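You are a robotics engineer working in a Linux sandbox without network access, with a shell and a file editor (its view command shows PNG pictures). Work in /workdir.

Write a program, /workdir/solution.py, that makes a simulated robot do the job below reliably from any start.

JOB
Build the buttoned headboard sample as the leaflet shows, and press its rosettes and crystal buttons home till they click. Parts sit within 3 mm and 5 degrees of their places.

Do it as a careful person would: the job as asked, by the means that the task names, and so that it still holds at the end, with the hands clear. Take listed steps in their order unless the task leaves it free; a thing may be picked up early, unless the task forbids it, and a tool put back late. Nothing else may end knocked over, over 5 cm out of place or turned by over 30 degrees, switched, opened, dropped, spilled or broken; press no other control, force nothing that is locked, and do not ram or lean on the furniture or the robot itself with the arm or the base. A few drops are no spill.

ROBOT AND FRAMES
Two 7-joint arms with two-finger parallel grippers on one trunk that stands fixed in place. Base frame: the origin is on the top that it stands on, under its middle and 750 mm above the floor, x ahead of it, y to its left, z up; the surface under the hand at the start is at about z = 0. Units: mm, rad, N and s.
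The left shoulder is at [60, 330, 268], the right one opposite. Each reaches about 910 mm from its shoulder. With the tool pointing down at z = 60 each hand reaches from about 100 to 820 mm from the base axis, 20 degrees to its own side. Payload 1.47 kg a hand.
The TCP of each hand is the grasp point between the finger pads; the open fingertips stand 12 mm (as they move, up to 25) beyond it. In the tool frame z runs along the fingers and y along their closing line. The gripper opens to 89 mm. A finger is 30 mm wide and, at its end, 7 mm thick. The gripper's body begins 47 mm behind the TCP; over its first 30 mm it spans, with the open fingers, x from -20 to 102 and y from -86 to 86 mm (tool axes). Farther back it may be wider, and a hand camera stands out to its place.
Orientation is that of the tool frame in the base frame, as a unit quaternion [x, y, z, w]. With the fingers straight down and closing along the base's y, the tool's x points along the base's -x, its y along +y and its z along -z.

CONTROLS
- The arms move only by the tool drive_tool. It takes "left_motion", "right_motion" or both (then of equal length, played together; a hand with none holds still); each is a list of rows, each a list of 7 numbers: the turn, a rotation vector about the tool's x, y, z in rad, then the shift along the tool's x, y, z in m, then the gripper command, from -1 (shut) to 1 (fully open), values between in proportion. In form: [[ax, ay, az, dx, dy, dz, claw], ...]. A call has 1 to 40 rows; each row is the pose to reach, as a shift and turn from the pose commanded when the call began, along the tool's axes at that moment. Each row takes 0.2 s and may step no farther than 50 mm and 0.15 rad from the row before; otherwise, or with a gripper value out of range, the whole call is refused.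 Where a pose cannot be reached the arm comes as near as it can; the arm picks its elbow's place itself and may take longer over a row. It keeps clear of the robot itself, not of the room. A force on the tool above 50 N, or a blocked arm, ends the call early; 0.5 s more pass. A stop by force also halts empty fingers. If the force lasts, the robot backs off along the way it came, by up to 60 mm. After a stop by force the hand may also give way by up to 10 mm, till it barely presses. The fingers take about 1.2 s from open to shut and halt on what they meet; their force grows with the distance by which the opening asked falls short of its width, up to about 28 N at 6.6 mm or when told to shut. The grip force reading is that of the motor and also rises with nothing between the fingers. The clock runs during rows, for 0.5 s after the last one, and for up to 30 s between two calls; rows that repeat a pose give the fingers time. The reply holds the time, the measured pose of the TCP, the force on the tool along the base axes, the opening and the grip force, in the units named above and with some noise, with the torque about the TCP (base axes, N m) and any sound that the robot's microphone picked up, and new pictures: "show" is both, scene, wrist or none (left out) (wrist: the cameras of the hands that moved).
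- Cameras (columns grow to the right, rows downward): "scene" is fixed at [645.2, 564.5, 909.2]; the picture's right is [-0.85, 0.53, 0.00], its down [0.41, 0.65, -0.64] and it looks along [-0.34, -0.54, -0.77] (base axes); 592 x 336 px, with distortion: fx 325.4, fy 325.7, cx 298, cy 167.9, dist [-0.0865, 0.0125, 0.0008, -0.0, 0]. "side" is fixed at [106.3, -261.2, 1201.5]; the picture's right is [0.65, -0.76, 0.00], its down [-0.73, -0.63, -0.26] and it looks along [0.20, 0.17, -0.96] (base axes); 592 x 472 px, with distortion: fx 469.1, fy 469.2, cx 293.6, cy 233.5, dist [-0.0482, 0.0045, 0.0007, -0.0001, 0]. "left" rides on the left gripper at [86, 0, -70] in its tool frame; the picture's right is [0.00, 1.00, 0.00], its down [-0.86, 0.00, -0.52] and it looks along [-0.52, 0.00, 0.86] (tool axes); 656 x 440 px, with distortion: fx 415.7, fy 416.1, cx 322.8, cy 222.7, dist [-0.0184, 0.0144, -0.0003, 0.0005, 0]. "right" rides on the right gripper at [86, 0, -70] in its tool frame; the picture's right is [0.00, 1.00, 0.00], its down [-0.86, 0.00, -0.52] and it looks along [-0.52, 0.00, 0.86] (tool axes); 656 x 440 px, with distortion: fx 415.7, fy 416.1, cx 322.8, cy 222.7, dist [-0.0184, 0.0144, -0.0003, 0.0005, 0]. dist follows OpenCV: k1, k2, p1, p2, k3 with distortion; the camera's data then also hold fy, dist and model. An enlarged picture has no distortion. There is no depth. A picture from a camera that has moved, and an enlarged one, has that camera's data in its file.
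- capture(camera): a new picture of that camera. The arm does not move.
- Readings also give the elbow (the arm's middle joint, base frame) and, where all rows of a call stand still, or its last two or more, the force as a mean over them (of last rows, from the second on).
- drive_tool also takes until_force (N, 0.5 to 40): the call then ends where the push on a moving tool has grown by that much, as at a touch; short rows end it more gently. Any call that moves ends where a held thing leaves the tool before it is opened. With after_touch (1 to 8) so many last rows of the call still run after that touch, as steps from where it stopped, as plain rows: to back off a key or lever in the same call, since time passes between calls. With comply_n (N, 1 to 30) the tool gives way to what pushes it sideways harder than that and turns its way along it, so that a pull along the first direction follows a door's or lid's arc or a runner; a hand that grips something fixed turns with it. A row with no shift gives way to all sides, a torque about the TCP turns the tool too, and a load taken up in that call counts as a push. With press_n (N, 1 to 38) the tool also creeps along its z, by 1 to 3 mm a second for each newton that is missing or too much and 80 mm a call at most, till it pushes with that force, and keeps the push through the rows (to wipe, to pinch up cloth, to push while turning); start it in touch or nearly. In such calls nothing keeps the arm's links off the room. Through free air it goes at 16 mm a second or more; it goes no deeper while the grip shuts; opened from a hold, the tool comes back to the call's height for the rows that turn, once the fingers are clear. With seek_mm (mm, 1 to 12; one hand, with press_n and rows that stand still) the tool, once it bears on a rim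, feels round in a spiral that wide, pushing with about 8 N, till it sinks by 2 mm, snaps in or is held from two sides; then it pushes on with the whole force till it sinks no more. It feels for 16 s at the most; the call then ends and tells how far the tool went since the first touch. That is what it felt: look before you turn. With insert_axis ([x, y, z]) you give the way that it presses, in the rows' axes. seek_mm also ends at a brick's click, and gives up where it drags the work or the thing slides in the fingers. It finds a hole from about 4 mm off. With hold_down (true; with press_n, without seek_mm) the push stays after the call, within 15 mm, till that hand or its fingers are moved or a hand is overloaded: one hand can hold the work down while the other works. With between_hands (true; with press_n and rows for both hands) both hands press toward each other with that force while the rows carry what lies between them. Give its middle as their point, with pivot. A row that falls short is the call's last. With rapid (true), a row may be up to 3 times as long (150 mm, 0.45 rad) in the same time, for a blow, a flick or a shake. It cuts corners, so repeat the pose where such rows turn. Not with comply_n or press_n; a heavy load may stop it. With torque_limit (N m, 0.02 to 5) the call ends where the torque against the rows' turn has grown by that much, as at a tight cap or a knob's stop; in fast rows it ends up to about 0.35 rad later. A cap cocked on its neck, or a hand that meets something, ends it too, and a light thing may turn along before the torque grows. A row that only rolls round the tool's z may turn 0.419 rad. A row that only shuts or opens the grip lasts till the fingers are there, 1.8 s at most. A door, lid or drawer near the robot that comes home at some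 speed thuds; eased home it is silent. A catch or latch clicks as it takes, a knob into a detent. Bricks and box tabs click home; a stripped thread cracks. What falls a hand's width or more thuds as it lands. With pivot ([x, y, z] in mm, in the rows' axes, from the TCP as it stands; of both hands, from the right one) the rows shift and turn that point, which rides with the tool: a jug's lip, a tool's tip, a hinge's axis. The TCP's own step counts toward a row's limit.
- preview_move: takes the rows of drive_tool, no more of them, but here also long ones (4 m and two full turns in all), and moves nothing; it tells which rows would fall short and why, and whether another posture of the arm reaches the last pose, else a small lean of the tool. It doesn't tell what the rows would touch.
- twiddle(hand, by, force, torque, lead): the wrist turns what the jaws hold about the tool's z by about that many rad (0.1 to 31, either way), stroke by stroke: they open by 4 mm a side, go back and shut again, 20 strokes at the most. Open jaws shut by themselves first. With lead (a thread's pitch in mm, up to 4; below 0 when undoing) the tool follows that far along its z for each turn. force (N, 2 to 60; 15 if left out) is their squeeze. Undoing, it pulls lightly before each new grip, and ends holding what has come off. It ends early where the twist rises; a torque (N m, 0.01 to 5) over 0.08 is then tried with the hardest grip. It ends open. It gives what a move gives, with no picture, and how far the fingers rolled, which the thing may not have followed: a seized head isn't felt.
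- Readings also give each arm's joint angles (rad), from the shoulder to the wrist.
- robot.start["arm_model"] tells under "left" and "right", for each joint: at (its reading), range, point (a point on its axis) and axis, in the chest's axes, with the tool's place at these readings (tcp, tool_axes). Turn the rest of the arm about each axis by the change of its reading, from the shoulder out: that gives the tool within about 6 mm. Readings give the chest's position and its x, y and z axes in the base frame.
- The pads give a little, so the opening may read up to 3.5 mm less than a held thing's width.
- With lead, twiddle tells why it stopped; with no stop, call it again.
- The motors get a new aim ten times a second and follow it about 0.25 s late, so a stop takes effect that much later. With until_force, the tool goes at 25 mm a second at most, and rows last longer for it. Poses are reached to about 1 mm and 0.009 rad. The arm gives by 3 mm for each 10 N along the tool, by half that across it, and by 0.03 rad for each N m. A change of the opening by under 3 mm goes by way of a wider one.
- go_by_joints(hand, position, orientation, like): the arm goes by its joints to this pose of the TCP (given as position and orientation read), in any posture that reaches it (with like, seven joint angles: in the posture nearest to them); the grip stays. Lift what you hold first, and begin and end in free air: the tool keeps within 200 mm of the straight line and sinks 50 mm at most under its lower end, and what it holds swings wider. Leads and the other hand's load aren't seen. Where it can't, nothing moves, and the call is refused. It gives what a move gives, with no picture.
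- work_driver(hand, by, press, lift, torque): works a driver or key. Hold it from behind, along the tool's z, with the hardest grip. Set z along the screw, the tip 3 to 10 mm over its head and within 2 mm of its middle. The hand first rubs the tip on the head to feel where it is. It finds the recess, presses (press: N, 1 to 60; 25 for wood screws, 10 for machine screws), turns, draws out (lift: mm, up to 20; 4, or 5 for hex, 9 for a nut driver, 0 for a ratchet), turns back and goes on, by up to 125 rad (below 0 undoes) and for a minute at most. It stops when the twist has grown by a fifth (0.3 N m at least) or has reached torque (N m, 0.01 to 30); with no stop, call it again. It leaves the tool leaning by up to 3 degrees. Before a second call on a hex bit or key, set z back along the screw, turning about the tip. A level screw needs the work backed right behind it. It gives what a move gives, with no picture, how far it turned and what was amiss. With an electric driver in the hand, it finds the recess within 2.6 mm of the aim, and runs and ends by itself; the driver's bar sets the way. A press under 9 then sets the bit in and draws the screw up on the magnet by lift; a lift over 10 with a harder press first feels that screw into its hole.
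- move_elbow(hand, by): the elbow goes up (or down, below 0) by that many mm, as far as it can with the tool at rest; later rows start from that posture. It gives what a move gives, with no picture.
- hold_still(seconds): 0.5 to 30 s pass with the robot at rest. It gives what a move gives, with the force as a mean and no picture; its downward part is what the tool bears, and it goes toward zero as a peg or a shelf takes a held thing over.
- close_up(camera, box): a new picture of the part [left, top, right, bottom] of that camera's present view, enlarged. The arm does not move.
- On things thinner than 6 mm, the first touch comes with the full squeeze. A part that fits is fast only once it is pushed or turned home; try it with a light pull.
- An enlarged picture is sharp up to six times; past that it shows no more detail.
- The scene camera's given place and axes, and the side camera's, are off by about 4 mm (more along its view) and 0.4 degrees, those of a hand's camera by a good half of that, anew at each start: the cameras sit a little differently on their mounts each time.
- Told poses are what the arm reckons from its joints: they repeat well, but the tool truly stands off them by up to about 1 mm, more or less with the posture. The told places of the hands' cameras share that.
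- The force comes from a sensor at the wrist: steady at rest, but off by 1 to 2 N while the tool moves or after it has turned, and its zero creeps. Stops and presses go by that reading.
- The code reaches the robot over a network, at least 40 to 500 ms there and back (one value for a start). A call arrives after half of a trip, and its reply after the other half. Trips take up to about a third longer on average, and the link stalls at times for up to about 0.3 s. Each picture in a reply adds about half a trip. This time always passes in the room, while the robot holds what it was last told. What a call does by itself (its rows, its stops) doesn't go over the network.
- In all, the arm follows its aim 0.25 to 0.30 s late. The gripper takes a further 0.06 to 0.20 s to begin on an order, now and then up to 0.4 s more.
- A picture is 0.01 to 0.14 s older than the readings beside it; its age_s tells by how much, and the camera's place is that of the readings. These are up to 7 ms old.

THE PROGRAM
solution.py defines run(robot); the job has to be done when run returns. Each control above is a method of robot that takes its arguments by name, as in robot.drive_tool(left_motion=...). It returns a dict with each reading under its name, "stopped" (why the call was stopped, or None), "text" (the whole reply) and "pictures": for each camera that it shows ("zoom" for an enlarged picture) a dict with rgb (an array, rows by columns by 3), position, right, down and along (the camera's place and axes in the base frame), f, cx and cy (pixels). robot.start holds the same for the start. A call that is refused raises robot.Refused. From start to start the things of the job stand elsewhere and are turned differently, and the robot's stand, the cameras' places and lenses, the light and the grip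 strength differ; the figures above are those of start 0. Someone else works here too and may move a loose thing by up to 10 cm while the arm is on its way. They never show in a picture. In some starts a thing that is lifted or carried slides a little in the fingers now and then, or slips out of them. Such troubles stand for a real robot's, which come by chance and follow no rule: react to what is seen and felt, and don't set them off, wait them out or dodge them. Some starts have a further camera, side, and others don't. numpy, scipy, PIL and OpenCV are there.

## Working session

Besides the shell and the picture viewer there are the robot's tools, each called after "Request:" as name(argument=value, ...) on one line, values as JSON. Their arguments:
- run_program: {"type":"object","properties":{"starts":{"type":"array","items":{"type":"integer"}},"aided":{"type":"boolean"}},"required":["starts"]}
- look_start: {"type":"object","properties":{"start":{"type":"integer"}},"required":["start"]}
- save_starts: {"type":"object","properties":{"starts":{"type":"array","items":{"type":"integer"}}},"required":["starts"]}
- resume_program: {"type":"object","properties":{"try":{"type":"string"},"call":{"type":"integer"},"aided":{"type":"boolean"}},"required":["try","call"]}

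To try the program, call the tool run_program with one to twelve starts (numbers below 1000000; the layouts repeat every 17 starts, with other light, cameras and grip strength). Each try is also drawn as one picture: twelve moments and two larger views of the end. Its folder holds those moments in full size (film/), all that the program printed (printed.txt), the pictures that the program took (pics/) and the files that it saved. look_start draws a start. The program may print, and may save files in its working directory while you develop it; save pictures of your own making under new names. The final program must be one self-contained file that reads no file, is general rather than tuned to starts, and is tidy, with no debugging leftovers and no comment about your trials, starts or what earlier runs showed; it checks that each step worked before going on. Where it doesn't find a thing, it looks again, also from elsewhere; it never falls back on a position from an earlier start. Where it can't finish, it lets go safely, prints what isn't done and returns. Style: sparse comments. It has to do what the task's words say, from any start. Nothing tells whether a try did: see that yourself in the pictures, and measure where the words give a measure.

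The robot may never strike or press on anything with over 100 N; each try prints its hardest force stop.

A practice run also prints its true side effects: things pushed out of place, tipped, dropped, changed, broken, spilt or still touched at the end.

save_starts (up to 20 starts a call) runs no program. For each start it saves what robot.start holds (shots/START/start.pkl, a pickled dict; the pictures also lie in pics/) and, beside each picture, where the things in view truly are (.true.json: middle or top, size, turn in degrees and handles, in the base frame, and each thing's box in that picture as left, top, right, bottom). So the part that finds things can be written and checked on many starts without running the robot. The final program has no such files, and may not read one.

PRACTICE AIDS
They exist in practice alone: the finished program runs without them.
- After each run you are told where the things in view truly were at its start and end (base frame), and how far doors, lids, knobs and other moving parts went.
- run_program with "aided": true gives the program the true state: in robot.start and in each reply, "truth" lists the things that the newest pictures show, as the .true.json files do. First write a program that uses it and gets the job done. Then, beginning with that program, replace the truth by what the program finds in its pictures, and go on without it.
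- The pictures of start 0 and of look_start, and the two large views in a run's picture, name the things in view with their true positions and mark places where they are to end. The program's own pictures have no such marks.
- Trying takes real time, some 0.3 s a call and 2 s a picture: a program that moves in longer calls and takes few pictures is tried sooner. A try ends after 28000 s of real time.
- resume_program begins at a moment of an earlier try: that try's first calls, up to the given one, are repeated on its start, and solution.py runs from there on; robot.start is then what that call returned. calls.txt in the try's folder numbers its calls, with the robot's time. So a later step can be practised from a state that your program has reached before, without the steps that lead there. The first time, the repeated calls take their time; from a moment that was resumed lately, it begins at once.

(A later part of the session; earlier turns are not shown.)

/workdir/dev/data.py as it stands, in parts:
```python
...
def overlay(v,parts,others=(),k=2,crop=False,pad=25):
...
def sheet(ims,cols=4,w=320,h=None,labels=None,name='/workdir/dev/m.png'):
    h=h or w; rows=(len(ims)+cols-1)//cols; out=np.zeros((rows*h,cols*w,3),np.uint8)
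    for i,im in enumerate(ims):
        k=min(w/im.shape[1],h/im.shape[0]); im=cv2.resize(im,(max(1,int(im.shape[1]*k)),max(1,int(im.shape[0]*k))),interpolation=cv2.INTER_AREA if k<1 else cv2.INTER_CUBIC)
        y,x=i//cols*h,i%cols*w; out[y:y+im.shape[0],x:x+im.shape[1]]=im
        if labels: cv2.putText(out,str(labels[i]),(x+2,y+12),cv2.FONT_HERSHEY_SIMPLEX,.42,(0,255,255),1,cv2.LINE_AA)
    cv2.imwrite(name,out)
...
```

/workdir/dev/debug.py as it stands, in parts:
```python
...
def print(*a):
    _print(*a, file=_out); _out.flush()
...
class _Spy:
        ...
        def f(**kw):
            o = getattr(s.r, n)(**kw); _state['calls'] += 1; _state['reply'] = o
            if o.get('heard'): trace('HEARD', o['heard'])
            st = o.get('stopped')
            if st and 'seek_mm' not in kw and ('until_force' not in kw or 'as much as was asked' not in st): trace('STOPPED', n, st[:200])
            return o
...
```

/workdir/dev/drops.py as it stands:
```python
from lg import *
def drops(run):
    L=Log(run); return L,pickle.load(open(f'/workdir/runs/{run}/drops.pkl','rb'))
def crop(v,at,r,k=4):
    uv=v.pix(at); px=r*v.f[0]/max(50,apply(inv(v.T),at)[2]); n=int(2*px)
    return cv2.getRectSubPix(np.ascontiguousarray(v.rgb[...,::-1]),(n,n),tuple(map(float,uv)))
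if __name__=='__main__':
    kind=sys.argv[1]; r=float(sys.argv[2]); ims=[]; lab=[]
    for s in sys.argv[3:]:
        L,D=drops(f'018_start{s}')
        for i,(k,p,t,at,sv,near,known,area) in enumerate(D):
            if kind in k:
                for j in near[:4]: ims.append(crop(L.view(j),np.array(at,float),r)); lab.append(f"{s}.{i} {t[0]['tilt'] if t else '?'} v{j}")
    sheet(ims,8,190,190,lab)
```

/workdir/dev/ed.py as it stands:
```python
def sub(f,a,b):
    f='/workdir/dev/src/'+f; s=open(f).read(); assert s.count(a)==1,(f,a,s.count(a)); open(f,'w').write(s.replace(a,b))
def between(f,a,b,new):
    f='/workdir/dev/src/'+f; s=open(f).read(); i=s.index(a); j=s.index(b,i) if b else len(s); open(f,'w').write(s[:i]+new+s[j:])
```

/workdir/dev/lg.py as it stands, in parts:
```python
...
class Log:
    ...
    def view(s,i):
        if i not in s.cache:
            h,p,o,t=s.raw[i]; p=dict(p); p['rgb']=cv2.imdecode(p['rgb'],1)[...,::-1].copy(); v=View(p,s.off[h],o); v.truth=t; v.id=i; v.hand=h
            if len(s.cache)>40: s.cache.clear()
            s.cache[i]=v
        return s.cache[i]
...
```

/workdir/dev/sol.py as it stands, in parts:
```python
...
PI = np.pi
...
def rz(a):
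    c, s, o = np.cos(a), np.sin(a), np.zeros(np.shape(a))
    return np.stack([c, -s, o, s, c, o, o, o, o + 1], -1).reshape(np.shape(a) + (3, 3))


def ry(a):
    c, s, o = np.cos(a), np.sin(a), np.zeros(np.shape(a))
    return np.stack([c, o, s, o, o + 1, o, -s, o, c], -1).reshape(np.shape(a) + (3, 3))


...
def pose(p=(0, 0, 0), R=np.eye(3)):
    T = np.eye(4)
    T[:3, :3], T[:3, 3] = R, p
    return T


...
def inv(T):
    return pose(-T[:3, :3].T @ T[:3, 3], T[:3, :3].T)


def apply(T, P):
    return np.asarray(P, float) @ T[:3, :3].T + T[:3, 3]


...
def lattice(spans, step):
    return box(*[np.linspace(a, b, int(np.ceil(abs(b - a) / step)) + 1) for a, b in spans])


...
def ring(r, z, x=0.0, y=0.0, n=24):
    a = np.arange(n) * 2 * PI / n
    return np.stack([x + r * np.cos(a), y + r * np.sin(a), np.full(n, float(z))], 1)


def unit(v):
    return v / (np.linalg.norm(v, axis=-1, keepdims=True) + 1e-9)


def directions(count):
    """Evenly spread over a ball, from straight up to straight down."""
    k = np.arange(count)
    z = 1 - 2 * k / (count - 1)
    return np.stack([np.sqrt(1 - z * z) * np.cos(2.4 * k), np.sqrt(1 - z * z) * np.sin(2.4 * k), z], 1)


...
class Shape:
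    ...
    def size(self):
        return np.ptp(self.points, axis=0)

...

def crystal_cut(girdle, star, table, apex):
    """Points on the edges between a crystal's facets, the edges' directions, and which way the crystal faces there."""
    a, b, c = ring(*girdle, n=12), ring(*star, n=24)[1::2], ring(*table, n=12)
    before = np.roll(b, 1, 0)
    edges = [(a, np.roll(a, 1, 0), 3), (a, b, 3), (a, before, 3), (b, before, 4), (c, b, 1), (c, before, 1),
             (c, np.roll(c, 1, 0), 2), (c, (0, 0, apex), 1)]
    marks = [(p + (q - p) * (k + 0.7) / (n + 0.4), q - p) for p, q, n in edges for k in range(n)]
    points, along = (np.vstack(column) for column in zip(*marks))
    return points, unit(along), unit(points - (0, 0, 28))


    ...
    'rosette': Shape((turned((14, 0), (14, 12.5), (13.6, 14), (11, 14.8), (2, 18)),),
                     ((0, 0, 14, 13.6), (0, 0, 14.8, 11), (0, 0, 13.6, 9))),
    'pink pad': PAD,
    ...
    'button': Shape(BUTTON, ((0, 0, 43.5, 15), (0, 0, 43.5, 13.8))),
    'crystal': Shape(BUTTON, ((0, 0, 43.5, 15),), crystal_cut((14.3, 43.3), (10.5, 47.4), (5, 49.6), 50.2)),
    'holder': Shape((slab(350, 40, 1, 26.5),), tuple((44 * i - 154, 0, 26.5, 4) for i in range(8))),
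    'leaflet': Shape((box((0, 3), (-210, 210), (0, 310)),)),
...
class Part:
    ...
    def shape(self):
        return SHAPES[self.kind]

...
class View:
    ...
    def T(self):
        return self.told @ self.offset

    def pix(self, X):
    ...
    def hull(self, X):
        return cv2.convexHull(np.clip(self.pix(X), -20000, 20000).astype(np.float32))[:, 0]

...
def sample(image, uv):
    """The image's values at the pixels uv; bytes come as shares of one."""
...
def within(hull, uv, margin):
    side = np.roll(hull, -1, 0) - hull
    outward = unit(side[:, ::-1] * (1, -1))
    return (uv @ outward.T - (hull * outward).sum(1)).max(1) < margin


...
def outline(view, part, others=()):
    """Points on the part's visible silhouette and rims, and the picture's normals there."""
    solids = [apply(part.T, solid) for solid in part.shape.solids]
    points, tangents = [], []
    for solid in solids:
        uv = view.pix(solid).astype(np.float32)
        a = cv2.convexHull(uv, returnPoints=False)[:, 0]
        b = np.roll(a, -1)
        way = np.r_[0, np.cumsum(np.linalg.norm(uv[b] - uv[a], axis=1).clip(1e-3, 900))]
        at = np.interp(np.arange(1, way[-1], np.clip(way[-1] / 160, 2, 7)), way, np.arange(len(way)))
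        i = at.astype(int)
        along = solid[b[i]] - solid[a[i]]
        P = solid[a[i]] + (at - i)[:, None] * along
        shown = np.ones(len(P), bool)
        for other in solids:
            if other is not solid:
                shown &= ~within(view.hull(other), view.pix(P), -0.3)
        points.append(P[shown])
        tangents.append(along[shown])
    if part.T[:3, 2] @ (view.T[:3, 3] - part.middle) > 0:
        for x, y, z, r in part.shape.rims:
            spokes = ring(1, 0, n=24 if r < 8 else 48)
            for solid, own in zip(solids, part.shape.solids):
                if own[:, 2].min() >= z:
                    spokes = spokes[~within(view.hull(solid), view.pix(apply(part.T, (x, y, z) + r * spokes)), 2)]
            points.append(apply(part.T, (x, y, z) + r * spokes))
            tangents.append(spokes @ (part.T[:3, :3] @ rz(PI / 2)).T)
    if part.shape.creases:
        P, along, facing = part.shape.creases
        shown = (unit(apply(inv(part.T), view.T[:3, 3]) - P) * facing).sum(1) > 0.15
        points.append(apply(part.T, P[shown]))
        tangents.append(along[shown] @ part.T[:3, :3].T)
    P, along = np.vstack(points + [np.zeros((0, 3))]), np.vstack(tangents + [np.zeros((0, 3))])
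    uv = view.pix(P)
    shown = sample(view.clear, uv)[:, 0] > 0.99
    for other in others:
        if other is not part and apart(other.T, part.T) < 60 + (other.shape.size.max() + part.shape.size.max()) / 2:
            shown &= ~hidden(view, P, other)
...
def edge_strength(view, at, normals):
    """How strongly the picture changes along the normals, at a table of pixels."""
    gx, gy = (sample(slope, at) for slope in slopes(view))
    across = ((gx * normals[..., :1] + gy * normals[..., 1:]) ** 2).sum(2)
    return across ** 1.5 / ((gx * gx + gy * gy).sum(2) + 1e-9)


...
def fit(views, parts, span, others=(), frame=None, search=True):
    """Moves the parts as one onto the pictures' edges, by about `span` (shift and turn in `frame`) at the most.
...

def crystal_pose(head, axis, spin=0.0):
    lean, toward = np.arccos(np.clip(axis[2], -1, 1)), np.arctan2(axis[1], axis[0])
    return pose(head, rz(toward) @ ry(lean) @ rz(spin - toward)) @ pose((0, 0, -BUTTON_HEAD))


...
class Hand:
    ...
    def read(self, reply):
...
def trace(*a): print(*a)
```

View /workdir/dev/m2.png

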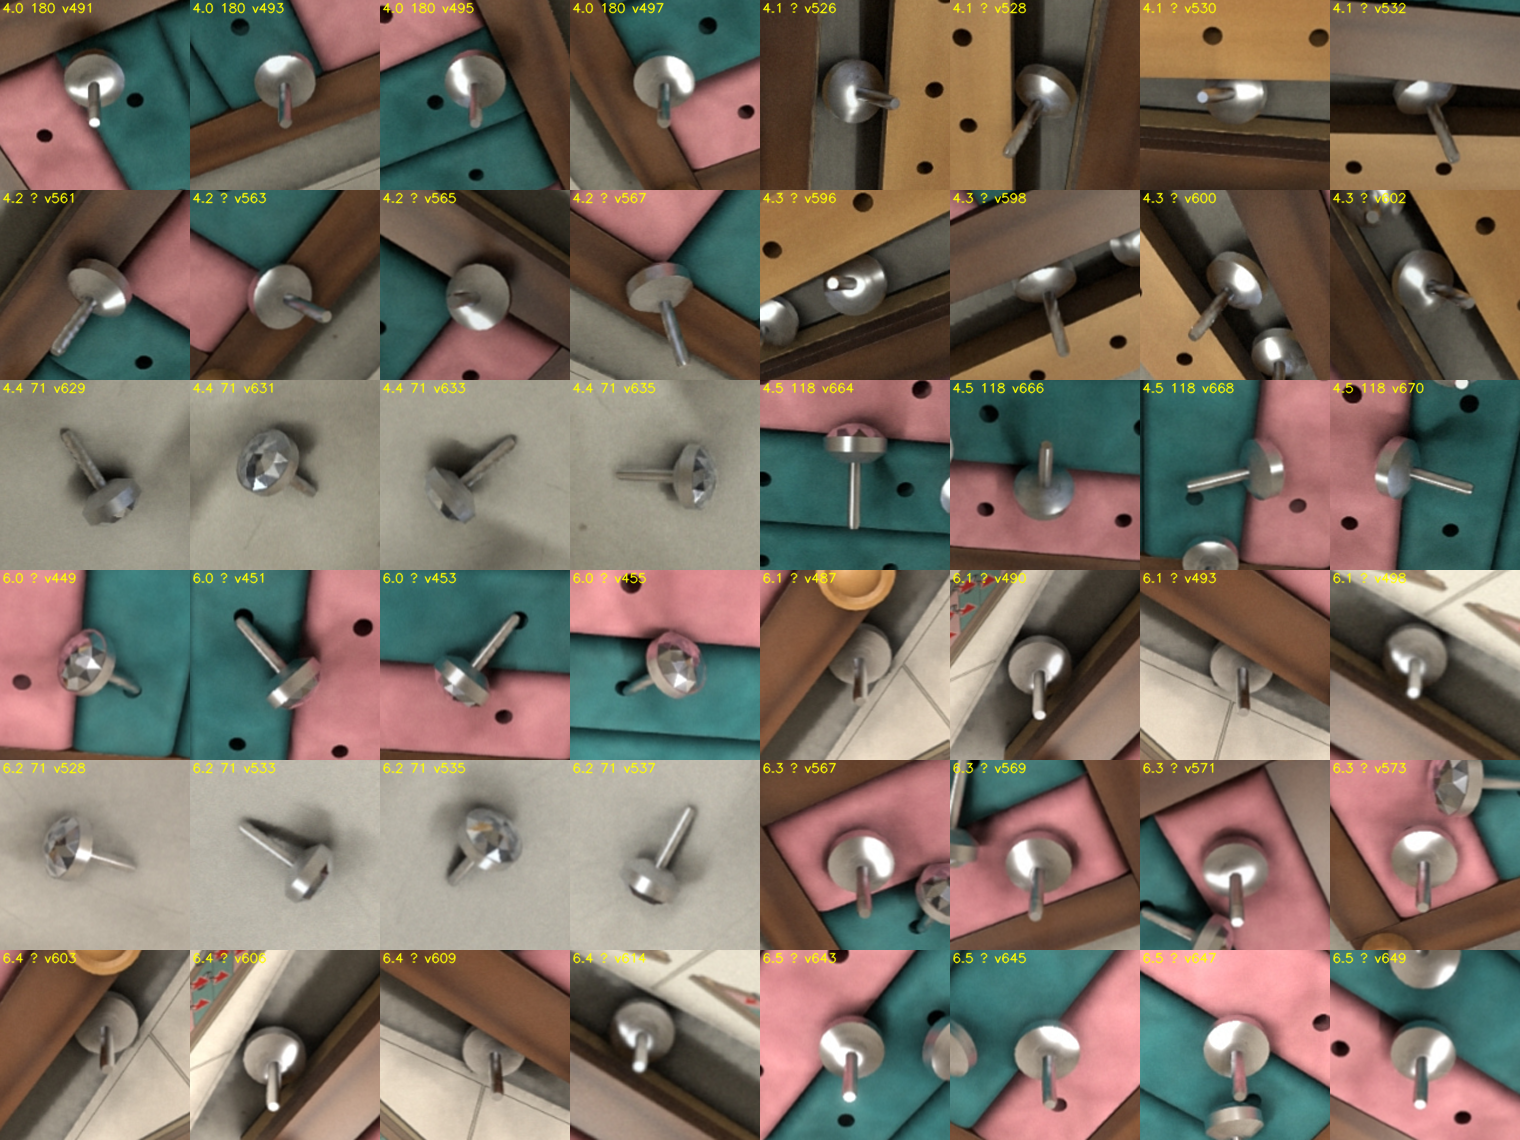

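View /workdir/dev/m.png

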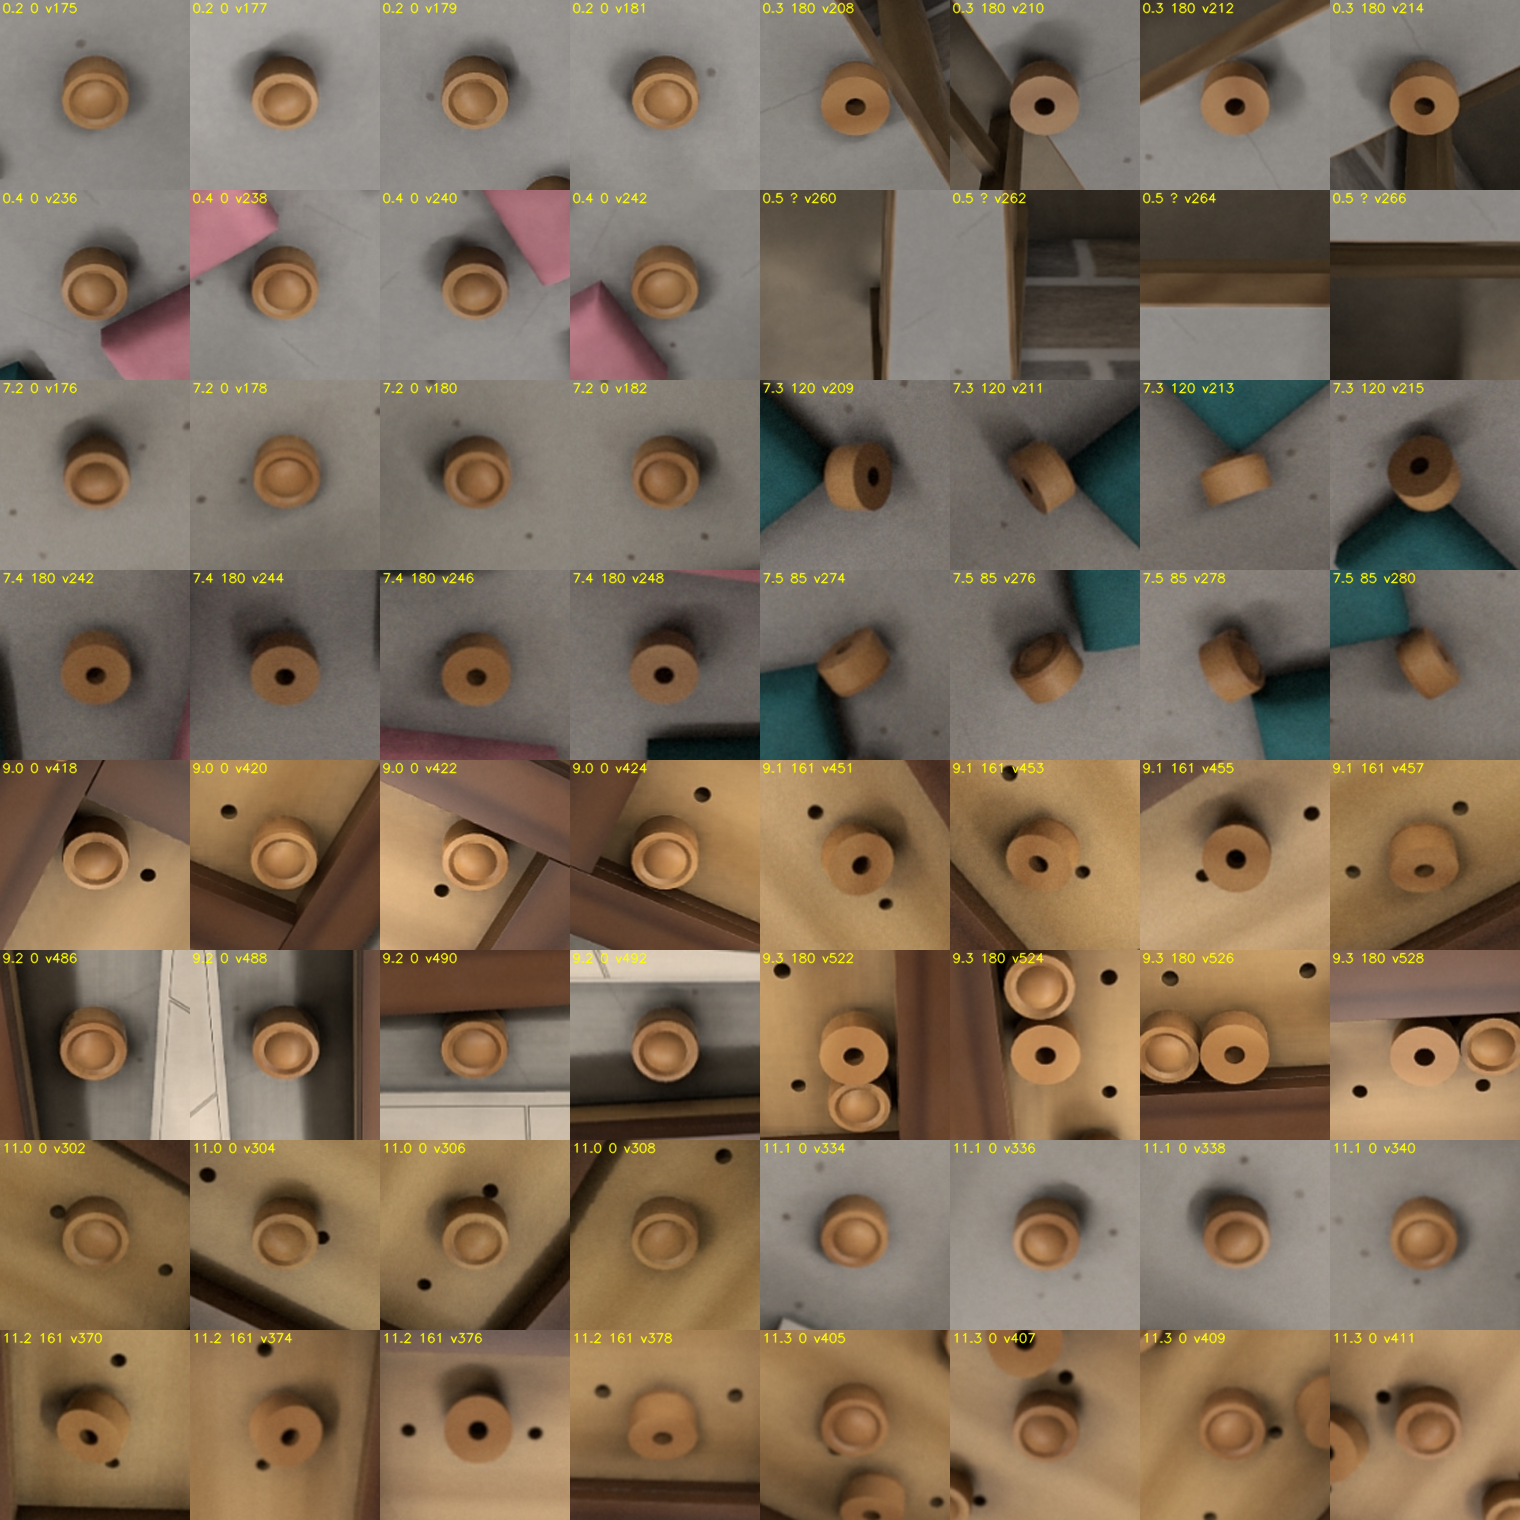

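```bash
cd /workdir/dev; cat ed.py e.sh build.sh; cat > /tmp/e1.py <<'E'
from ed import *
sub('b_parts','''def crystal_cut(girdle, star, table, apex):
    """Points on the edges between a crystal's facets, the edges' directions, and which way the crystal faces there."""
''','''def round_crease(r, z, facing):
    """Points on a circular edge, its directions there, and which way (outward, upward) the surface faces."""
    points = ring(r, z, n=24 if r < 8 else 48)
    return np.stack([points, points * (1, 1, 0) @ rz(PI / 2).T / r, ring(*facing, n=len(points))])


def crystal_cut(girdle, star, table, apex):
    """The same for the edges between a crystal's facets."""
''')
sub('b_parts','''    return points, unit(along), unit(points - (0, 0, 28))''','''    return np.stack([points, unit(along), unit(points - (0, 0, 28))])''')
sub('b_parts','''((0, 0, 14, 13.6), (0, 0, 14.8, 11), (0, 0, 13.6, 9))),''','''((0, 0, 14, 13.6), (0, 0, 14.8, 11), (0, 0, 13.6, 9)),
                     (round_crease(14, 0, (0.7, -0.7)), round_crease(4.3, 0, (0, -1)))),''')
sub('b_parts','''crystal_cut((14.3, 43.3), (10.5, 47.4), (5, 49.6), 50.2)),''','''
                     (crystal_cut((14.3, 43.3), (10.5, 47.4), (5, 49.6), 50.2), round_crease(15, 37, (0.9, -0.43)))),''')
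sub('b_parts','''((0, 0, 43.5, 15),), \n''','''((0, 0, 43.5, 15),),\n''')
sub('e_fit','''    if part.shape.creases:
        P, along, facing = part.shape.creases
''','''    for P, along, facing in part.shape.creases:
''')
between('e_fit','def crystal_pose',None,'''def standing(kind, middle, axis, spin=0.0):
    """A round part with its middle here and this axis."""
    lean, toward = np.arccos(np.clip(axis[2], -1, 1)), np.arctan2(axis[1], axis[0])
    return Part(kind, pose(middle, rz(toward) @ ry(lean) @ rz(spin - toward)) @ pose(-Part(kind, np.eye(4)).middle))


def edge_matcher(view, middle, shifts, pitch=0.5):
    """Gives a function that sums the edges along a small part's outline, for each shift of the part from `middle`."""
    centre = view.pix(middle)
    pixels = np.linalg.norm(view.pix(middle + pitch * view.T[:3, 0]) - centre)
    cells = np.rint((view.pix(middle + shifts) - centre) / pixels).astype(int)
    slide, room = np.abs(cells).max(), int(50 / pitch)
    at = centre + np.mgrid[-slide - room:slide + room + 1, -slide - room:slide + room + 1].T * pixels
    field = np.array([edge_strength(view, at, normal[:2]) for normal in ring(1, 0, n=16)[:8]], np.float32)
    field = np.array([cv2.GaussianBlur(layer / (layer + 0.03), (0, 0), 1.1) for layer in field]) * sample(view.clear, at)
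    windows = sliding_window_view(field - field.mean(0), (2 * slide + 1,) * 2, (1, 2))

    def match(part):
        P, normals = outline(view, part)
        turn = np.rint(np.arctan2(*normals.T[::-1]) * 8 / PI).astype(int) % 8
        u, v = np.clip(np.rint((view.pix(P) - centre) / pixels).astype(int) + room, 0, 2 * room).T
        return windows[turn, v, u].sum(0)[tuple((cells + slide).T[::-1])], len(P)
    return match


def seek(views, kind, middle, axes, shifts):
    """Matches a round part to the pictures with each of the axes; gives the scored poses, the best first."""
    matchers, matches = [edge_matcher(view, middle, shifts) for view in views], []
    for axis in axes:
        for spin in np.arange(4 if kind == 'crystal' and axis[2] > -0.2 else 1) * PI / 24:
            sums, counts = zip(*(match(standing(kind, middle, axis, spin)) for match in matchers))
            scores = sum(sums) / np.sqrt(len(views) * 200 * max(sum(counts), 1))
            matches.append(standing(kind, middle + shifts[scores.argmax()], axis, spin))
            matches[-1].score = scores.max()
    return sorted(matches, key=lambda match: -match.score)


''')
E
bash e.sh /tmp/e1.py; cat > t20.py <<'E'
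from drops import *
import time
kind=sys.argv[1]; ims=[]; lab=[]; res={}
for s in sys.argv[2:]:
    L,D=drops(f'018_start{s}')
    for i,(k,p,t,at,sv,near,known,area) in enumerate(D):
        if k!=kind: continue
        V=[L.view(j) for j in near]; K=[Part(*a) for a in known]; t0=time.time()
        at=np.array(at,float); g=lattice([(-20,20)]*2+[(-14,14)],1.3)
        M=seek(V,'crystal' if k=='button' else k,at,directions(300),g); t1=time.time()-t0
        b=M[0]; other=next(m for m in M if m.T[:3,2]@b.T[:3,2]<0.7)
        Dm,sh,n=fit(V,[b],(2,2,2,.12,.12,.05),K,pose(b.middle,b.T[:3,:3]),False); f=Part(b.kind,Dm@b.T)
        print(s,i,t and (t[0]['centre'],t[0]['tilt']),'|',apply(f.T,(0,0,f.shape.size[2]/2)),'lean %.0f score %.3f other %.3f (%.0f) share %.2f low %.1f  %.1fs'%(np.degrees(f.lean),b.score,other.score,np.degrees(other.lean),sh,apply(f.T,f.shape.points)[:,2].min(),t1),flush=True)
        res[s,i]=f.T
        for v in V[:4]: ims.append(overlay(v,[f],K,k=3,crop=True,pad=10)); lab.append(f'{s}.{i} {b.score:.2f}')
sheet(ims,8,190,190,lab,name=f'/workdir/dev/m_{kind}{sys.argv[2]}.png')
E
(python t20.py button 0 7 > a.txt 2>&1 &  python t20.py button 4 6 > b.txt 2>&1; wait); cat a.txt b.txt
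```

```text
def sub(f,a,b):
    f='/workdir/dev/src/'+f; s=open(f).read(); assert s.count(a)==1,(f,a,s.count(a)); open(f,'w').write(s.replace(a,b))
def between(f,a,b,new):
    f='/workdir/dev/src/'+f; s=open(f).read(); i=s.index(a); j=s.index(b,i) if b else len(s); open(f,'w').write(s[:i]+new+s[j:])
PYTHONPATH=/workdir/dev python "$@" && bash /workdir/dev/build.sh dev/debug.py
#!/bin/bash
# build.sh [extra files...] : solution.py = src/*.py + extras ; build.sh final : strips #dbg lines
cd /workdir; cat dev/src/*.py > dev/sol.py
if [ "$1" = final ]; then grep -v '#dbg$' dev/sol.py > solution.py; else cat dev/sol.py "$@" > solution.py; fi
echo 'def trace(*a): print(*a)' >> dev/sol.py
Traceback (most recent call last):
  File "/workdir/dev/t20.py", line 10, in <module>
    M=seek(V,'crystal' if k=='button' else k,at,directions(300),g); t1=time.time()-t0
      ^^^^
NameError: name 'seek' is not defined. Did you mean: 'sheet'?
Traceback (most recent call last):
  File "/workdir/dev/t20.py", line 10, in <module>
    M=seek(V,'crystal' if k=='button' else k,at,directions(300),g); t1=time.time()-t0
      ^^^^
NameError: name 'seek' is not defined. Did you mean: 'sheet'?Traceback (most recent call last):
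  File "/tmp/e1.py", line 2, in <module>
    sub('b_parts','''def crystal_cut(girdle, star, table, apex):
    ~~~^^^^^^^^^^^^^^^^^^^^^^^^^^^^^^^^^^^^^^^^^^^^^^^^^^^^^^^^^
        """Points on the edges between a crystal's facets, the edges' directions, and which way the crystal faces there."""
        ^^^^^^^^^^^^^^^^^^^^^^^^^^^^^^^^^^^^^^^^^^^^^^^^^^^^^^^^^^^^^^^^^^^^^^^^^^^^^^^^^^^^^^^^^^^^^^^^^^^^^^^^^^^^^^^^^^^
    ...<7 lines>...
        """The same for the edges between a crystal's facets."""
        ^^^^^^^^^^^^^^^^^^^^^^^^^^^^^^^^^^^^^^^^^^^^^^^^^^^^^^^^
    ''')
    ^^^^
  File "/workdir/dev/ed.py", line 2, in sub
    f='/workdir/dev/src/'+f; s=open(f).read(); assert s.count(a)==1,(f,a,s.count(a)); open(f,'w').write(s.replace(a,b))
                               ~~~~^^^
FileNotFoundError: [Errno 2] No such file or directory: '/workdir/dev/src/b_parts'
```

```bash
cd /workdir/dev; cat > ed.py <<'E'
import glob
def _p(f): return glob.glob('/workdir/dev/src/'+f.replace('.py','')+'*.py')[0]
def sub(f,a,b):
    f=_p(f); s=open(f).read(); assert s.count(a)==1,(f,a,s.count(a)); open(f,'w').write(s.replace(a,b))
def between(f,a,b,new):
    f=_p(f); s=open(f).read(); i=s.index(a); j=s.index(b,i) if b else len(s); open(f,'w').write(s[:i]+new+s[j:])
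E
cp -r src src_018; bash e.sh /tmp/e1.py && (python t20.py button 0 7 > a.txt 2>&1 &  python t20.py button 4 6 > b.txt 2>&1; wait); cat a.txt b.txt
```

```text
0 7 ([595.0, 400.0, 23.0], 147) | [595.11 400.48  23.82] lean 147 score 0.132 other 0.098 (27) share 0.69 low -0.7  16.5s
0 8 [] | [481.46 388.37  17.47] lean 153 score 0.119 other 0.097 (31) share 0.37 low -7.3  16.6s
0 9 [] | [356.24 110.33  23.96] lean 148 score 0.149 other 0.104 (11) share 0.70 low -0.6  11.1s
0 10 ([430.0, -464.0, 23.0], 147) | [ 429.4  -463.37   23.37] lean 148 score 0.119 other 0.088 (36) share 0.53 low -1.2  9.7s
0 11 [] | [ 564.37 -340.69   10.57] lean 71 score 0.141 other 0.084 (34) share 0.56 low -0.1  9.7s
0 12 [] | [ 375.61 -387.07   15.29] lean 90 score 0.129 other 0.087 (157) share 0.52 low 0.4  9.4s
7 7 [] | [560.82 687.29  10.67] lean 72 score 0.125 other 0.063 (27) share 0.53 low 0.1  9.7s
7 8 [] | [475.68 650.44  25.37] lean 179 score 0.127 other 0.079 (28) share 0.63 low 0.5  13.2s
7 9 [] | [547.36 -87.23  24.45] lean 179 score 0.140 other 0.093 (34) share 0.51 low -0.4  13.4s
7 10 ([395.0, -277.0, 23.0], 147) | [ 393.95 -277.58   25.37] lean 158 score 0.117 other 0.092 (28) share 0.40 low 0.6  12.3s
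7 11 ([159.0, -73.0, 25.0], 180) | [158.68 -73.14  24.8 ] lean 180 score 0.113 other 0.099 (48) share 0.56 low -0.0  12.3s
7 12 [] | [586.82 739.83  10.3 ] lean 71 score 0.143 other 0.070 (23) share 0.54 low -0.7  16.6s
4 0 ([525.0, 40.0, 68.0], 180) | [525.36  39.86  68.32] lean 180 score 0.158 other 0.117 (25) share 0.70 low 43.5  15.6s
4 1 [] | [317.15  13.31  24.31] lean 140 score 0.112 other 0.095 (46) share 0.40 low 0.4  11.3s
4 2 [] | [539.64 -49.71  60.24] lean 147 score 0.185 other 0.133 (33) share 0.74 low 35.7  16.4s
4 3 [] | [317.63  71.85  23.82] lean 147 score 0.128 other 0.100 (49) share 0.67 low -0.7  13.7s
4 4 ([140.0, 45.0, 10.0], 71) | [140.5   45.37  10.28] lean 70 score 0.166 other 0.085 (138) share 0.60 low -0.7  14.8s
4 5 ([468.0, 53.0, 59.0], 118) | [467.96  52.16  60.06] lean 119 score 0.139 other 0.100 (77) share 0.59 low 37.9  11.0s
6 0 [] | [489.55 -39.51  47.22] lean 65 score 0.184 other 0.105 (116) share 0.61 low 34.3  12.9s
6 1 [] | [607.09  79.06  25.16] lean 179 score 0.132 other 0.106 (19) share 0.59 low 0.2  14.2s
6 2 ([423.0, 279.0, 10.0], 71) | [422.64 281.77  13.63] lean 80 score 0.118 other 0.084 (32) share 0.36 low 1.1  12.5s
6 3 [] | [508.38 -80.76  62.58] lean 178 score 0.197 other 0.130 (13) share 0.71 low 37.6  12.7s
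6 4 [] | [607.46  79.14  25.16] lean 178 score 0.132 other 0.105 (47) share 0.60 low 0.2  16.0s
6 5 [] | [482.33  60.98  65.75] lean 177 score 0.195 other 0.119 (20) share 0.72 low 40.8  13.5s
```

View /workdir/dev/m_button0.png

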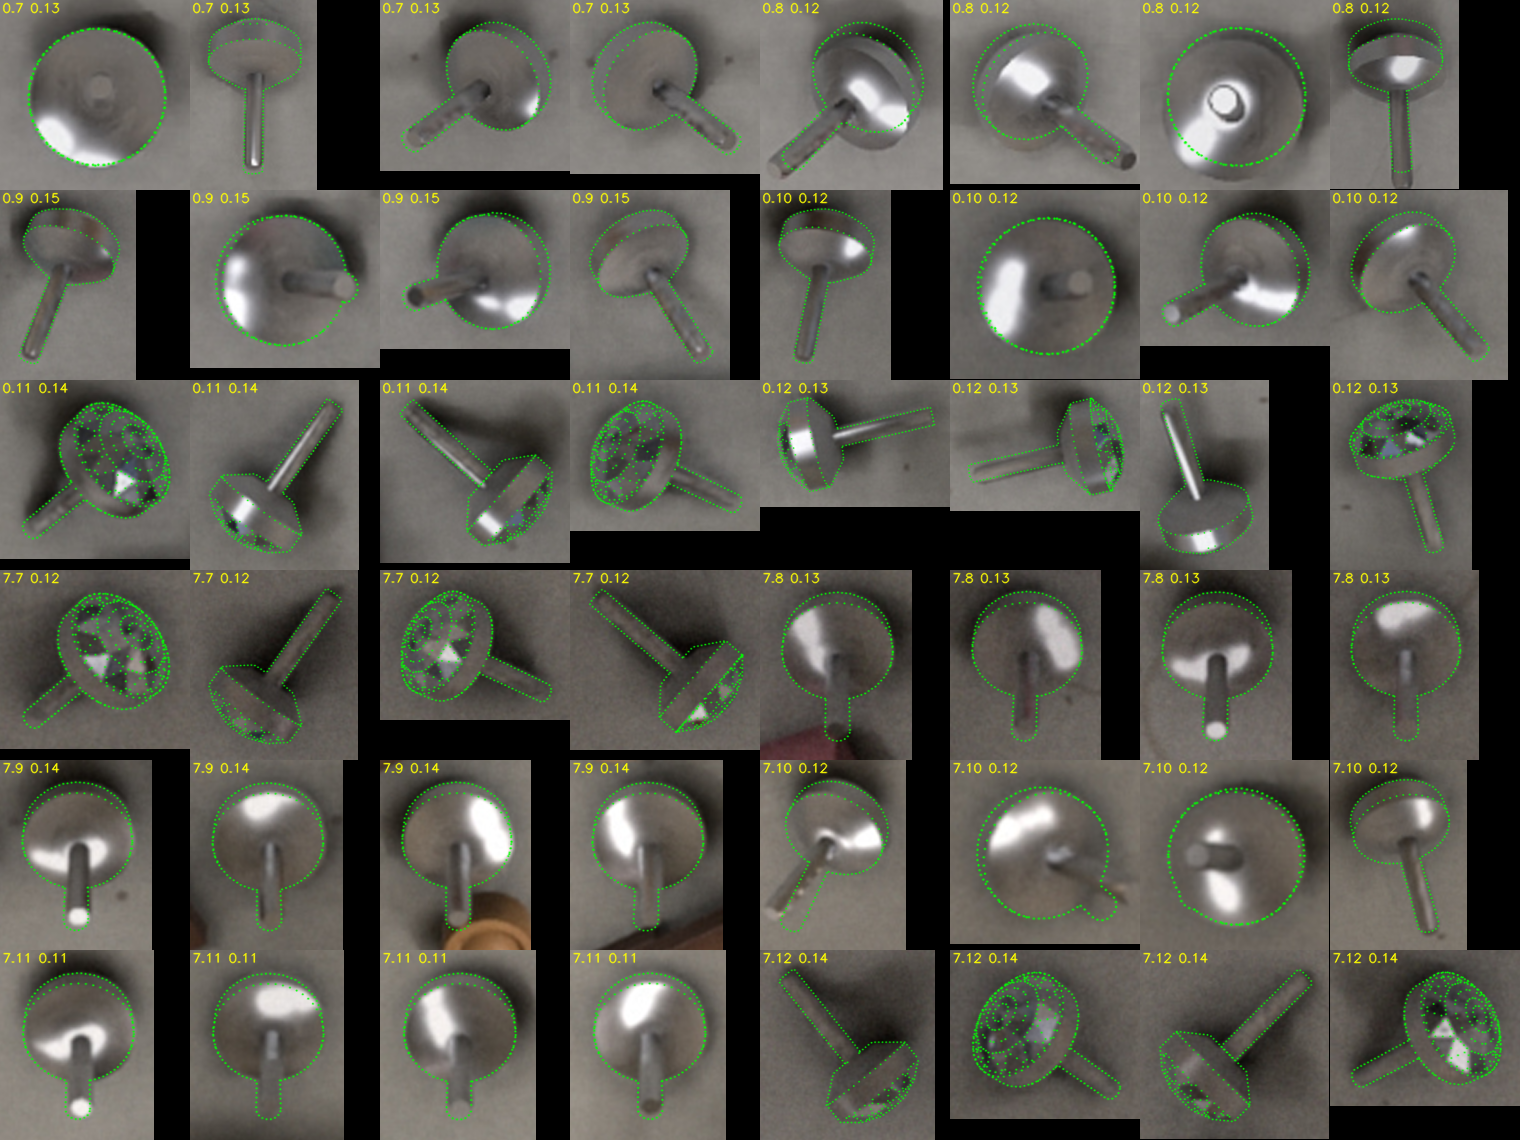

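```bash
cd /workdir/dev; cat > /tmp/e1.py <<'E'
from ed import *
sub('b_parts','''round_crease(15, 37, (0.9, -0.43)))),''','''round_crease(15, 37, (0.9, -0.43)),
                      round_crease(2.9, 0, (0, -1)))),''')
sub('e_fit','''    points, tangents = [], []
    for solid in solids:
''','''    points, tangents, eye = [], [], apply(inv(part.T), view.T[:3, 3])
    for solid in solids:
''')
sub('e_fit','''        for other in solids:
            if other is not solid:
                shown &= ~within(view.hull(other), view.pix(P), -0.3)
''','''        for other, own in zip(solids, part.shape.solids):
            if other is not solid:
                in_front = np.maximum((P - part.T[:3, 3]) @ part.T[:3, 2], eye[2]) < own[:, 2].min() - 9.5
                shown &= in_front | ~within(view.hull(other), view.pix(P), -0.3)
''')
sub('e_fit','''(unit(apply(inv(part.T), view.T[:3, 3]) - P) * facing)''','''(unit(eye - P) * facing)''')
between('e_fit','def seek(',None,'''def seek(views, kind, middle, axes, shifts):
    """Matches a round part to the pictures with each of the axes; gives the scored poses, the best first."""
    matchers, matches = [edge_matcher(view, middle, shifts) for view in views], []
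    for axis in axes:
        for spin in np.arange(4 if kind == 'crystal' and axis[2] > -0.2 else 1) * PI / 24:
            sums, counts = zip(*(match(standing(kind, middle, axis, spin)) for match in matchers))
            scores = sum(sums) / np.sqrt(len(views) * 200 * max(sum(counts), 1))
            matches.append(standing(kind, middle + shifts[scores.argmax()], axis, spin))
            matches[-1].score = scores.max()
    return sorted(matches, key=lambda match: -match.score)


def axes_near(axis, angle, step):
    axes = directions(int(4 * PI / step ** 2))
    return axes[axes @ axis > np.cos(angle)]


def any_round_pose(views, kind, middle, others):
    """How a round part near `middle` lies, whichever way that is."""
    matches, best = seek(views, kind, middle, directions(300), lattice([(-22, 22)] * 3, 1.3)), []
    for _ in range(3):
        rough = matches[0]
        best += seek(views, kind, rough.middle, axes_near(rough.T[:3, 2], 0.25, 0.08), lattice([(-7, 7)] * 3, 0.6))[:1]
        matches = [match for match in matches if match.T[:3, 2] @ rough.T[:3, 2] < 0.9]
    part = max(best, key=lambda match: match.score)
    D, share, _ = fit(views, [part], (1.5, 1.5, 1.5, 0.08, 0.08, 0.05), others, pose(part.middle, part.T[:3, :3]), False)
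    trace('   round', [(round(float(p.score), 3), round(np.degrees(p.lean))) for p in best], 'share %.2f' % share)  #dbg
    return Part(kind, D @ part.T, part.score)


''')
E
bash e.sh /tmp/e1.py; cat > t20.py <<'E'
from drops import *
import time
kind=sys.argv[1]; ims=[]; lab=[]; res={}
for s in sys.argv[2:]:
    L,D=drops(f'018_start{s}')
    for i,(k,p,t,at,sv,near,known,area) in enumerate(D):
        if k!=kind: continue
        V=[L.view(j) for j in near]; K=[Part(*a) for a in known]; t0=time.time()
        at=np.array(at,float)+(3,-4,2)
        f=any_round_pose(V,'crystal' if k=='button' else k,at,K); t1=time.time()-t0
        print(s,i,t and (t[0]['centre'],t[0]['tilt']),'|',apply(f.T,(0,0,f.shape.size[2]/2)),'lean %.0f score %.3f low %.1f  %.1fs'%(np.degrees(f.lean),f.score,apply(f.T,f.shape.points)[:,2].min(),t1),flush=True)
        res[s,i]=f.T
        for v in V[:4]: ims.append(overlay(v,[f],K,k=3,crop=True,pad=10)); lab.append(f'{s}.{i} {f.score:.2f}')
sheet(ims,8,190,190,lab,name=f'/workdir/dev/m_{kind}{sys.argv[2]}.png'); pickle.dump(res,open(f'res_{kind}{sys.argv[2]}.pkl','wb'))
E
(python t20.py button 0 7 4 6 > a.txt 2>&1 &  python t20.py rosette 0 7 9 11 > b.txt 2>&1; wait); paste - - < a.txt; paste - - < b.txt
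```

```text
   round [(0.155, 149), (0.095, 16), (0.116, 31)] share 0.63	0 7 ([595.0, 400.0, 23.0], 147) | [594.92 400.27  23.98] lean 148 score 0.155 low -0.6  23.8s
   round [(0.168, 147), (0.099, 7), (0.094, 36)] share 0.64	0 8 [] | [479.83 390.01  24.09] lean 147 score 0.168 low -0.5  30.6s
   round [(0.16, 148), (0.113, 170), (0.109, 32)] share 0.63	0 9 [] | [356.22 110.39  23.96] lean 147 score 0.160 low -0.6  22.1s
   round [(0.147, 147), (0.1, 33), (0.089, 19)] share 0.61	0 10 ([430.0, -464.0, 23.0], 147) | [ 429.49 -463.43   23.7 ] lean 147 score 0.147 low -0.9  20.0s
   round [(0.174, 69), (0.115, 57), (0.1, 96)] share 0.57	0 11 [] | [ 564.05 -340.68   10.27] lean 70 score 0.174 low -0.8  20.0s
   round [(0.16, 89), (0.106, 69), (0.09, 26)] share 0.55	0 12 [] | [ 375.45 -386.51   15.23] lean 89 score 0.160 low 0.4  18.9s
   round [(0.155, 71), (0.081, 90), (0.096, 56)] share 0.61	7 7 [] | [560.46 687.36  10.37] lean 71 score 0.155 low -0.3  21.8s
   round [(0.147, 180), (0.108, 160), (0.098, 164)] share 0.60	7 8 [] | [475.53 650.49  25.41] lean 180 score 0.147 low 0.6  23.2s
   round [(0.155, 180), (0.114, 151), (0.101, 160)] share 0.50	7 9 [] | [547.39 -87.18  24.22] lean 180 score 0.155 low -0.6  28.6s
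   round [(0.137, 146), (0.113, 161), (0.097, 13)] share 0.50	7 10 ([395.0, -277.0, 23.0], 147) | [ 394.73 -276.15   22.99] lean 146 score 0.137 low -1.5  30.0s
   round [(0.151, 180), (0.102, 17), (0.132, 164)] share 0.52	7 11 ([159.0, -73.0, 25.0], 180) | [158.73 -73.27  25.04] lean 180 score 0.151 low 0.2  24.9s
   round [(0.154, 71), (0.091, 52), (0.085, 71)] share 0.56	7 12 [] | [586.95 740.07  10.46] lean 71 score 0.154 low -0.2  23.9s
   round [(0.206, 180), (0.122, 20), (0.117, 22)] share 0.68	4 0 ([525.0, 40.0, 68.0], 180) | [525.39  39.8   68.2 ] lean 179 score 0.206 low 43.3  23.6s
   round [(0.144, 146), (0.099, 47), (0.097, 19)] share 0.66	4 1 [] | [314.36  13.28  23.76] lean 147 score 0.144 low -0.8  19.3s
   round [(0.187, 148), (0.136, 34), (0.099, 11)] share 0.71	4 2 [] | [539.63 -49.71  60.19] lean 148 score 0.187 low 35.6  22.1s
   round [(0.159, 148), (0.104, 33), (0.096, 22)] share 0.63	4 3 [] | [317.68  71.86  23.8 ] lean 147 score 0.159 low -0.7  22.5s
   round [(0.168, 68), (0.102, 90), (0.106, 50)] share 0.61	4 4 ([140.0, 45.0, 10.0], 71) | [140.51  45.33  10.25] lean 71 score 0.168 low -0.8  21.5s
   round [(0.174, 119), (0.149, 107), (0.106, 82)] share 0.58	4 5 ([468.0, 53.0, 59.0], 118) | [467.98  52.22  60.  ] lean 119 score 0.174 low 37.9  17.4s
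   round [(0.203, 66), (0.128, 44), (0.106, 45)] share 0.62	6 0 [] | [489.51 -39.49  47.26] lean 65 score 0.203 low 34.3  19.8s
   round [(0.152, 180), (0.108, 21), (0.109, 44)] share 0.56	6 1 [] | [607.22  78.75  25.36] lean 180 score 0.152 low 0.5  26.9s
   round [(0.152, 70), (0.108, 53), (0.116, 81)] share 0.47	6 2 ([423.0, 279.0, 10.0], 71) | [422.77 279.78  10.44] lean 70 score 0.152 low -0.9  24.5s
   round [(0.213, 177), (0.15, 164), (0.131, 13)] share 0.65	6 3 [] | [508.38 -80.77  62.51] lean 178 score 0.213 low 37.6  19.5s
   round [(0.15, 180), (0.104, 23), (0.107, 44)] share 0.57	6 4 [] | [607.04  78.97  24.7 ] lean 179 score 0.150 low -0.2  20.1s
   round [(0.205, 176), (0.11, 81), (0.118, 26)] share 0.69	6 5 [] | [482.32  60.95  65.69] lean 178 score 0.205 low 40.7  23.6s
   round [(0.297, 0), (0.282, 14), (0.281, 14)] share 0.77	0 2 ([366.0, 374.0, 9.0], 0) | [365.97 374.12   9.62] lean 0 score 0.297 low 0.6  5.3s
   round [(0.253, 180), (0.193, 3), (0.229, 167)] share 0.88	0 3 ([617.0, 517.0, 9.0], 180) | [617.12 517.     9.43] lean 180 score 0.253 low 0.4  5.9s
   round [(0.294, 0), (0.284, 8), (0.272, 17)] share 0.77	0 4 ([533.0, 278.0, 9.0], 0) | [532.86 277.95   9.75] lean 0 score 0.294 low 0.6  5.3s
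   round [(0.145, 93), (0.129, 84), (0.111, 64)] share 0.31	0 5 [] | [514.95 523.09 -11.43] lean 94 score 0.145 low -25.6  4.1s
   round [(0.29, 3), (0.276, 14), (0.272, 16)] share 0.56	7 2 ([559.0, -50.0, 9.0], 0) | [558.54 -49.9    9.05] lean 1 score 0.290 low -0.2  5.5s
   round [(0.222, 57), (0.218, 115), (0.144, 19)] share 0.53	7 3 ([337.0, 706.0, 14.0], 120) | [340.21 705.06  16.32] lean 58 score 0.222 low -0.2  6.9s
   round [(0.252, 180), (0.2, 3), (0.194, 16)] share 0.76	7 4 ([354.0, 594.0, 9.0], 180) | [354.45 594.35   9.18] lean 180 score 0.252 low 0.2  4.8s
   round [(0.206, 84), (0.202, 93), (0.165, 23)] share 0.61	7 5 ([333.0, 773.0, 14.0], 85) | [333.49 772.51  13.55] lean 85 score 0.206 low -1.2  5.3s
   round [(0.273, 0), (0.245, 22), (0.248, 16)] share 0.78	9 0 ([528.0, -84.0, 27.0], 0) | [527.77 -84.21  27.53] lean 0 score 0.273 low 18.5  7.6s
   round [(0.222, 159), (0.216, 157), (0.167, 28)] share 0.79	9 1 ([500.0, 8.0, 28.0], 161) | [499.26   7.05  27.47] lean 161 score 0.222 low 18.2  7.5s
   round [(0.279, 3), (0.274, 14), (0.264, 16)] share 0.74	9 2 ([604.0, -41.0, 9.0], 0) | [603.46 -41.24   9.62] lean 1 score 0.279 low 0.5  6.1s
   round [(0.224, 176), (0.252, 0), (0.235, 14)] share 0.76	9 3 ([526.0, -56.0, 27.0], 180) | [527.95 -84.22  27.51] lean 0 score 0.252 low 18.5  5.7s
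   round [(0.256, 0), (0.232, 16), (0.235, 14)] share 0.74	11 0 ([407.0, 245.0, 27.0], 0) | [406.71 245.    27.8 ] lean 1 score 0.256 low 18.7  7.1s
   round [(0.293, 3), (0.278, 14), (0.276, 16)] share 0.68	11 1 ([545.0, -28.0, 9.0], 0) | [544.61 -28.65   9.33] lean 0 score 0.293 low 0.2  6.3s
   round [(0.221, 160), (0.182, 25), (0.19, 176)] share 0.62	11 2 ([495.0, 251.0, 28.0], 161) | [494.26 249.5   27.68] lean 160 score 0.221 low 18.4  4.8s
   round [(0.268, 0), (0.257, 8), (0.251, 14)] share 0.67	11 3 ([465.0, 223.0, 27.0], 0) | [463.83 222.06  27.67] lean 0 score 0.268 low 18.6  5.9s
```

```bash
cd /workdir/dev; cat > t21.py <<'E'
from drops import *
ims=[];lab=[]
for s,i in [(0,0),(0,13),(7,0),(7,6),(7,13),(7,14),(9,4),(11,4)]:
    L,D=drops(f'018_start{s}'); k,p,t,at,sv,near,known,area=D[i]
    for j in near[:4]: ims.append(L.view(j).rgb[...,::-1]); lab.append(f'{s}.{i} {k} {t[0]["tilt"]}')
sheet(ims,4,380,255,lab)
E
python t21.py
```

```text
(no output)
```

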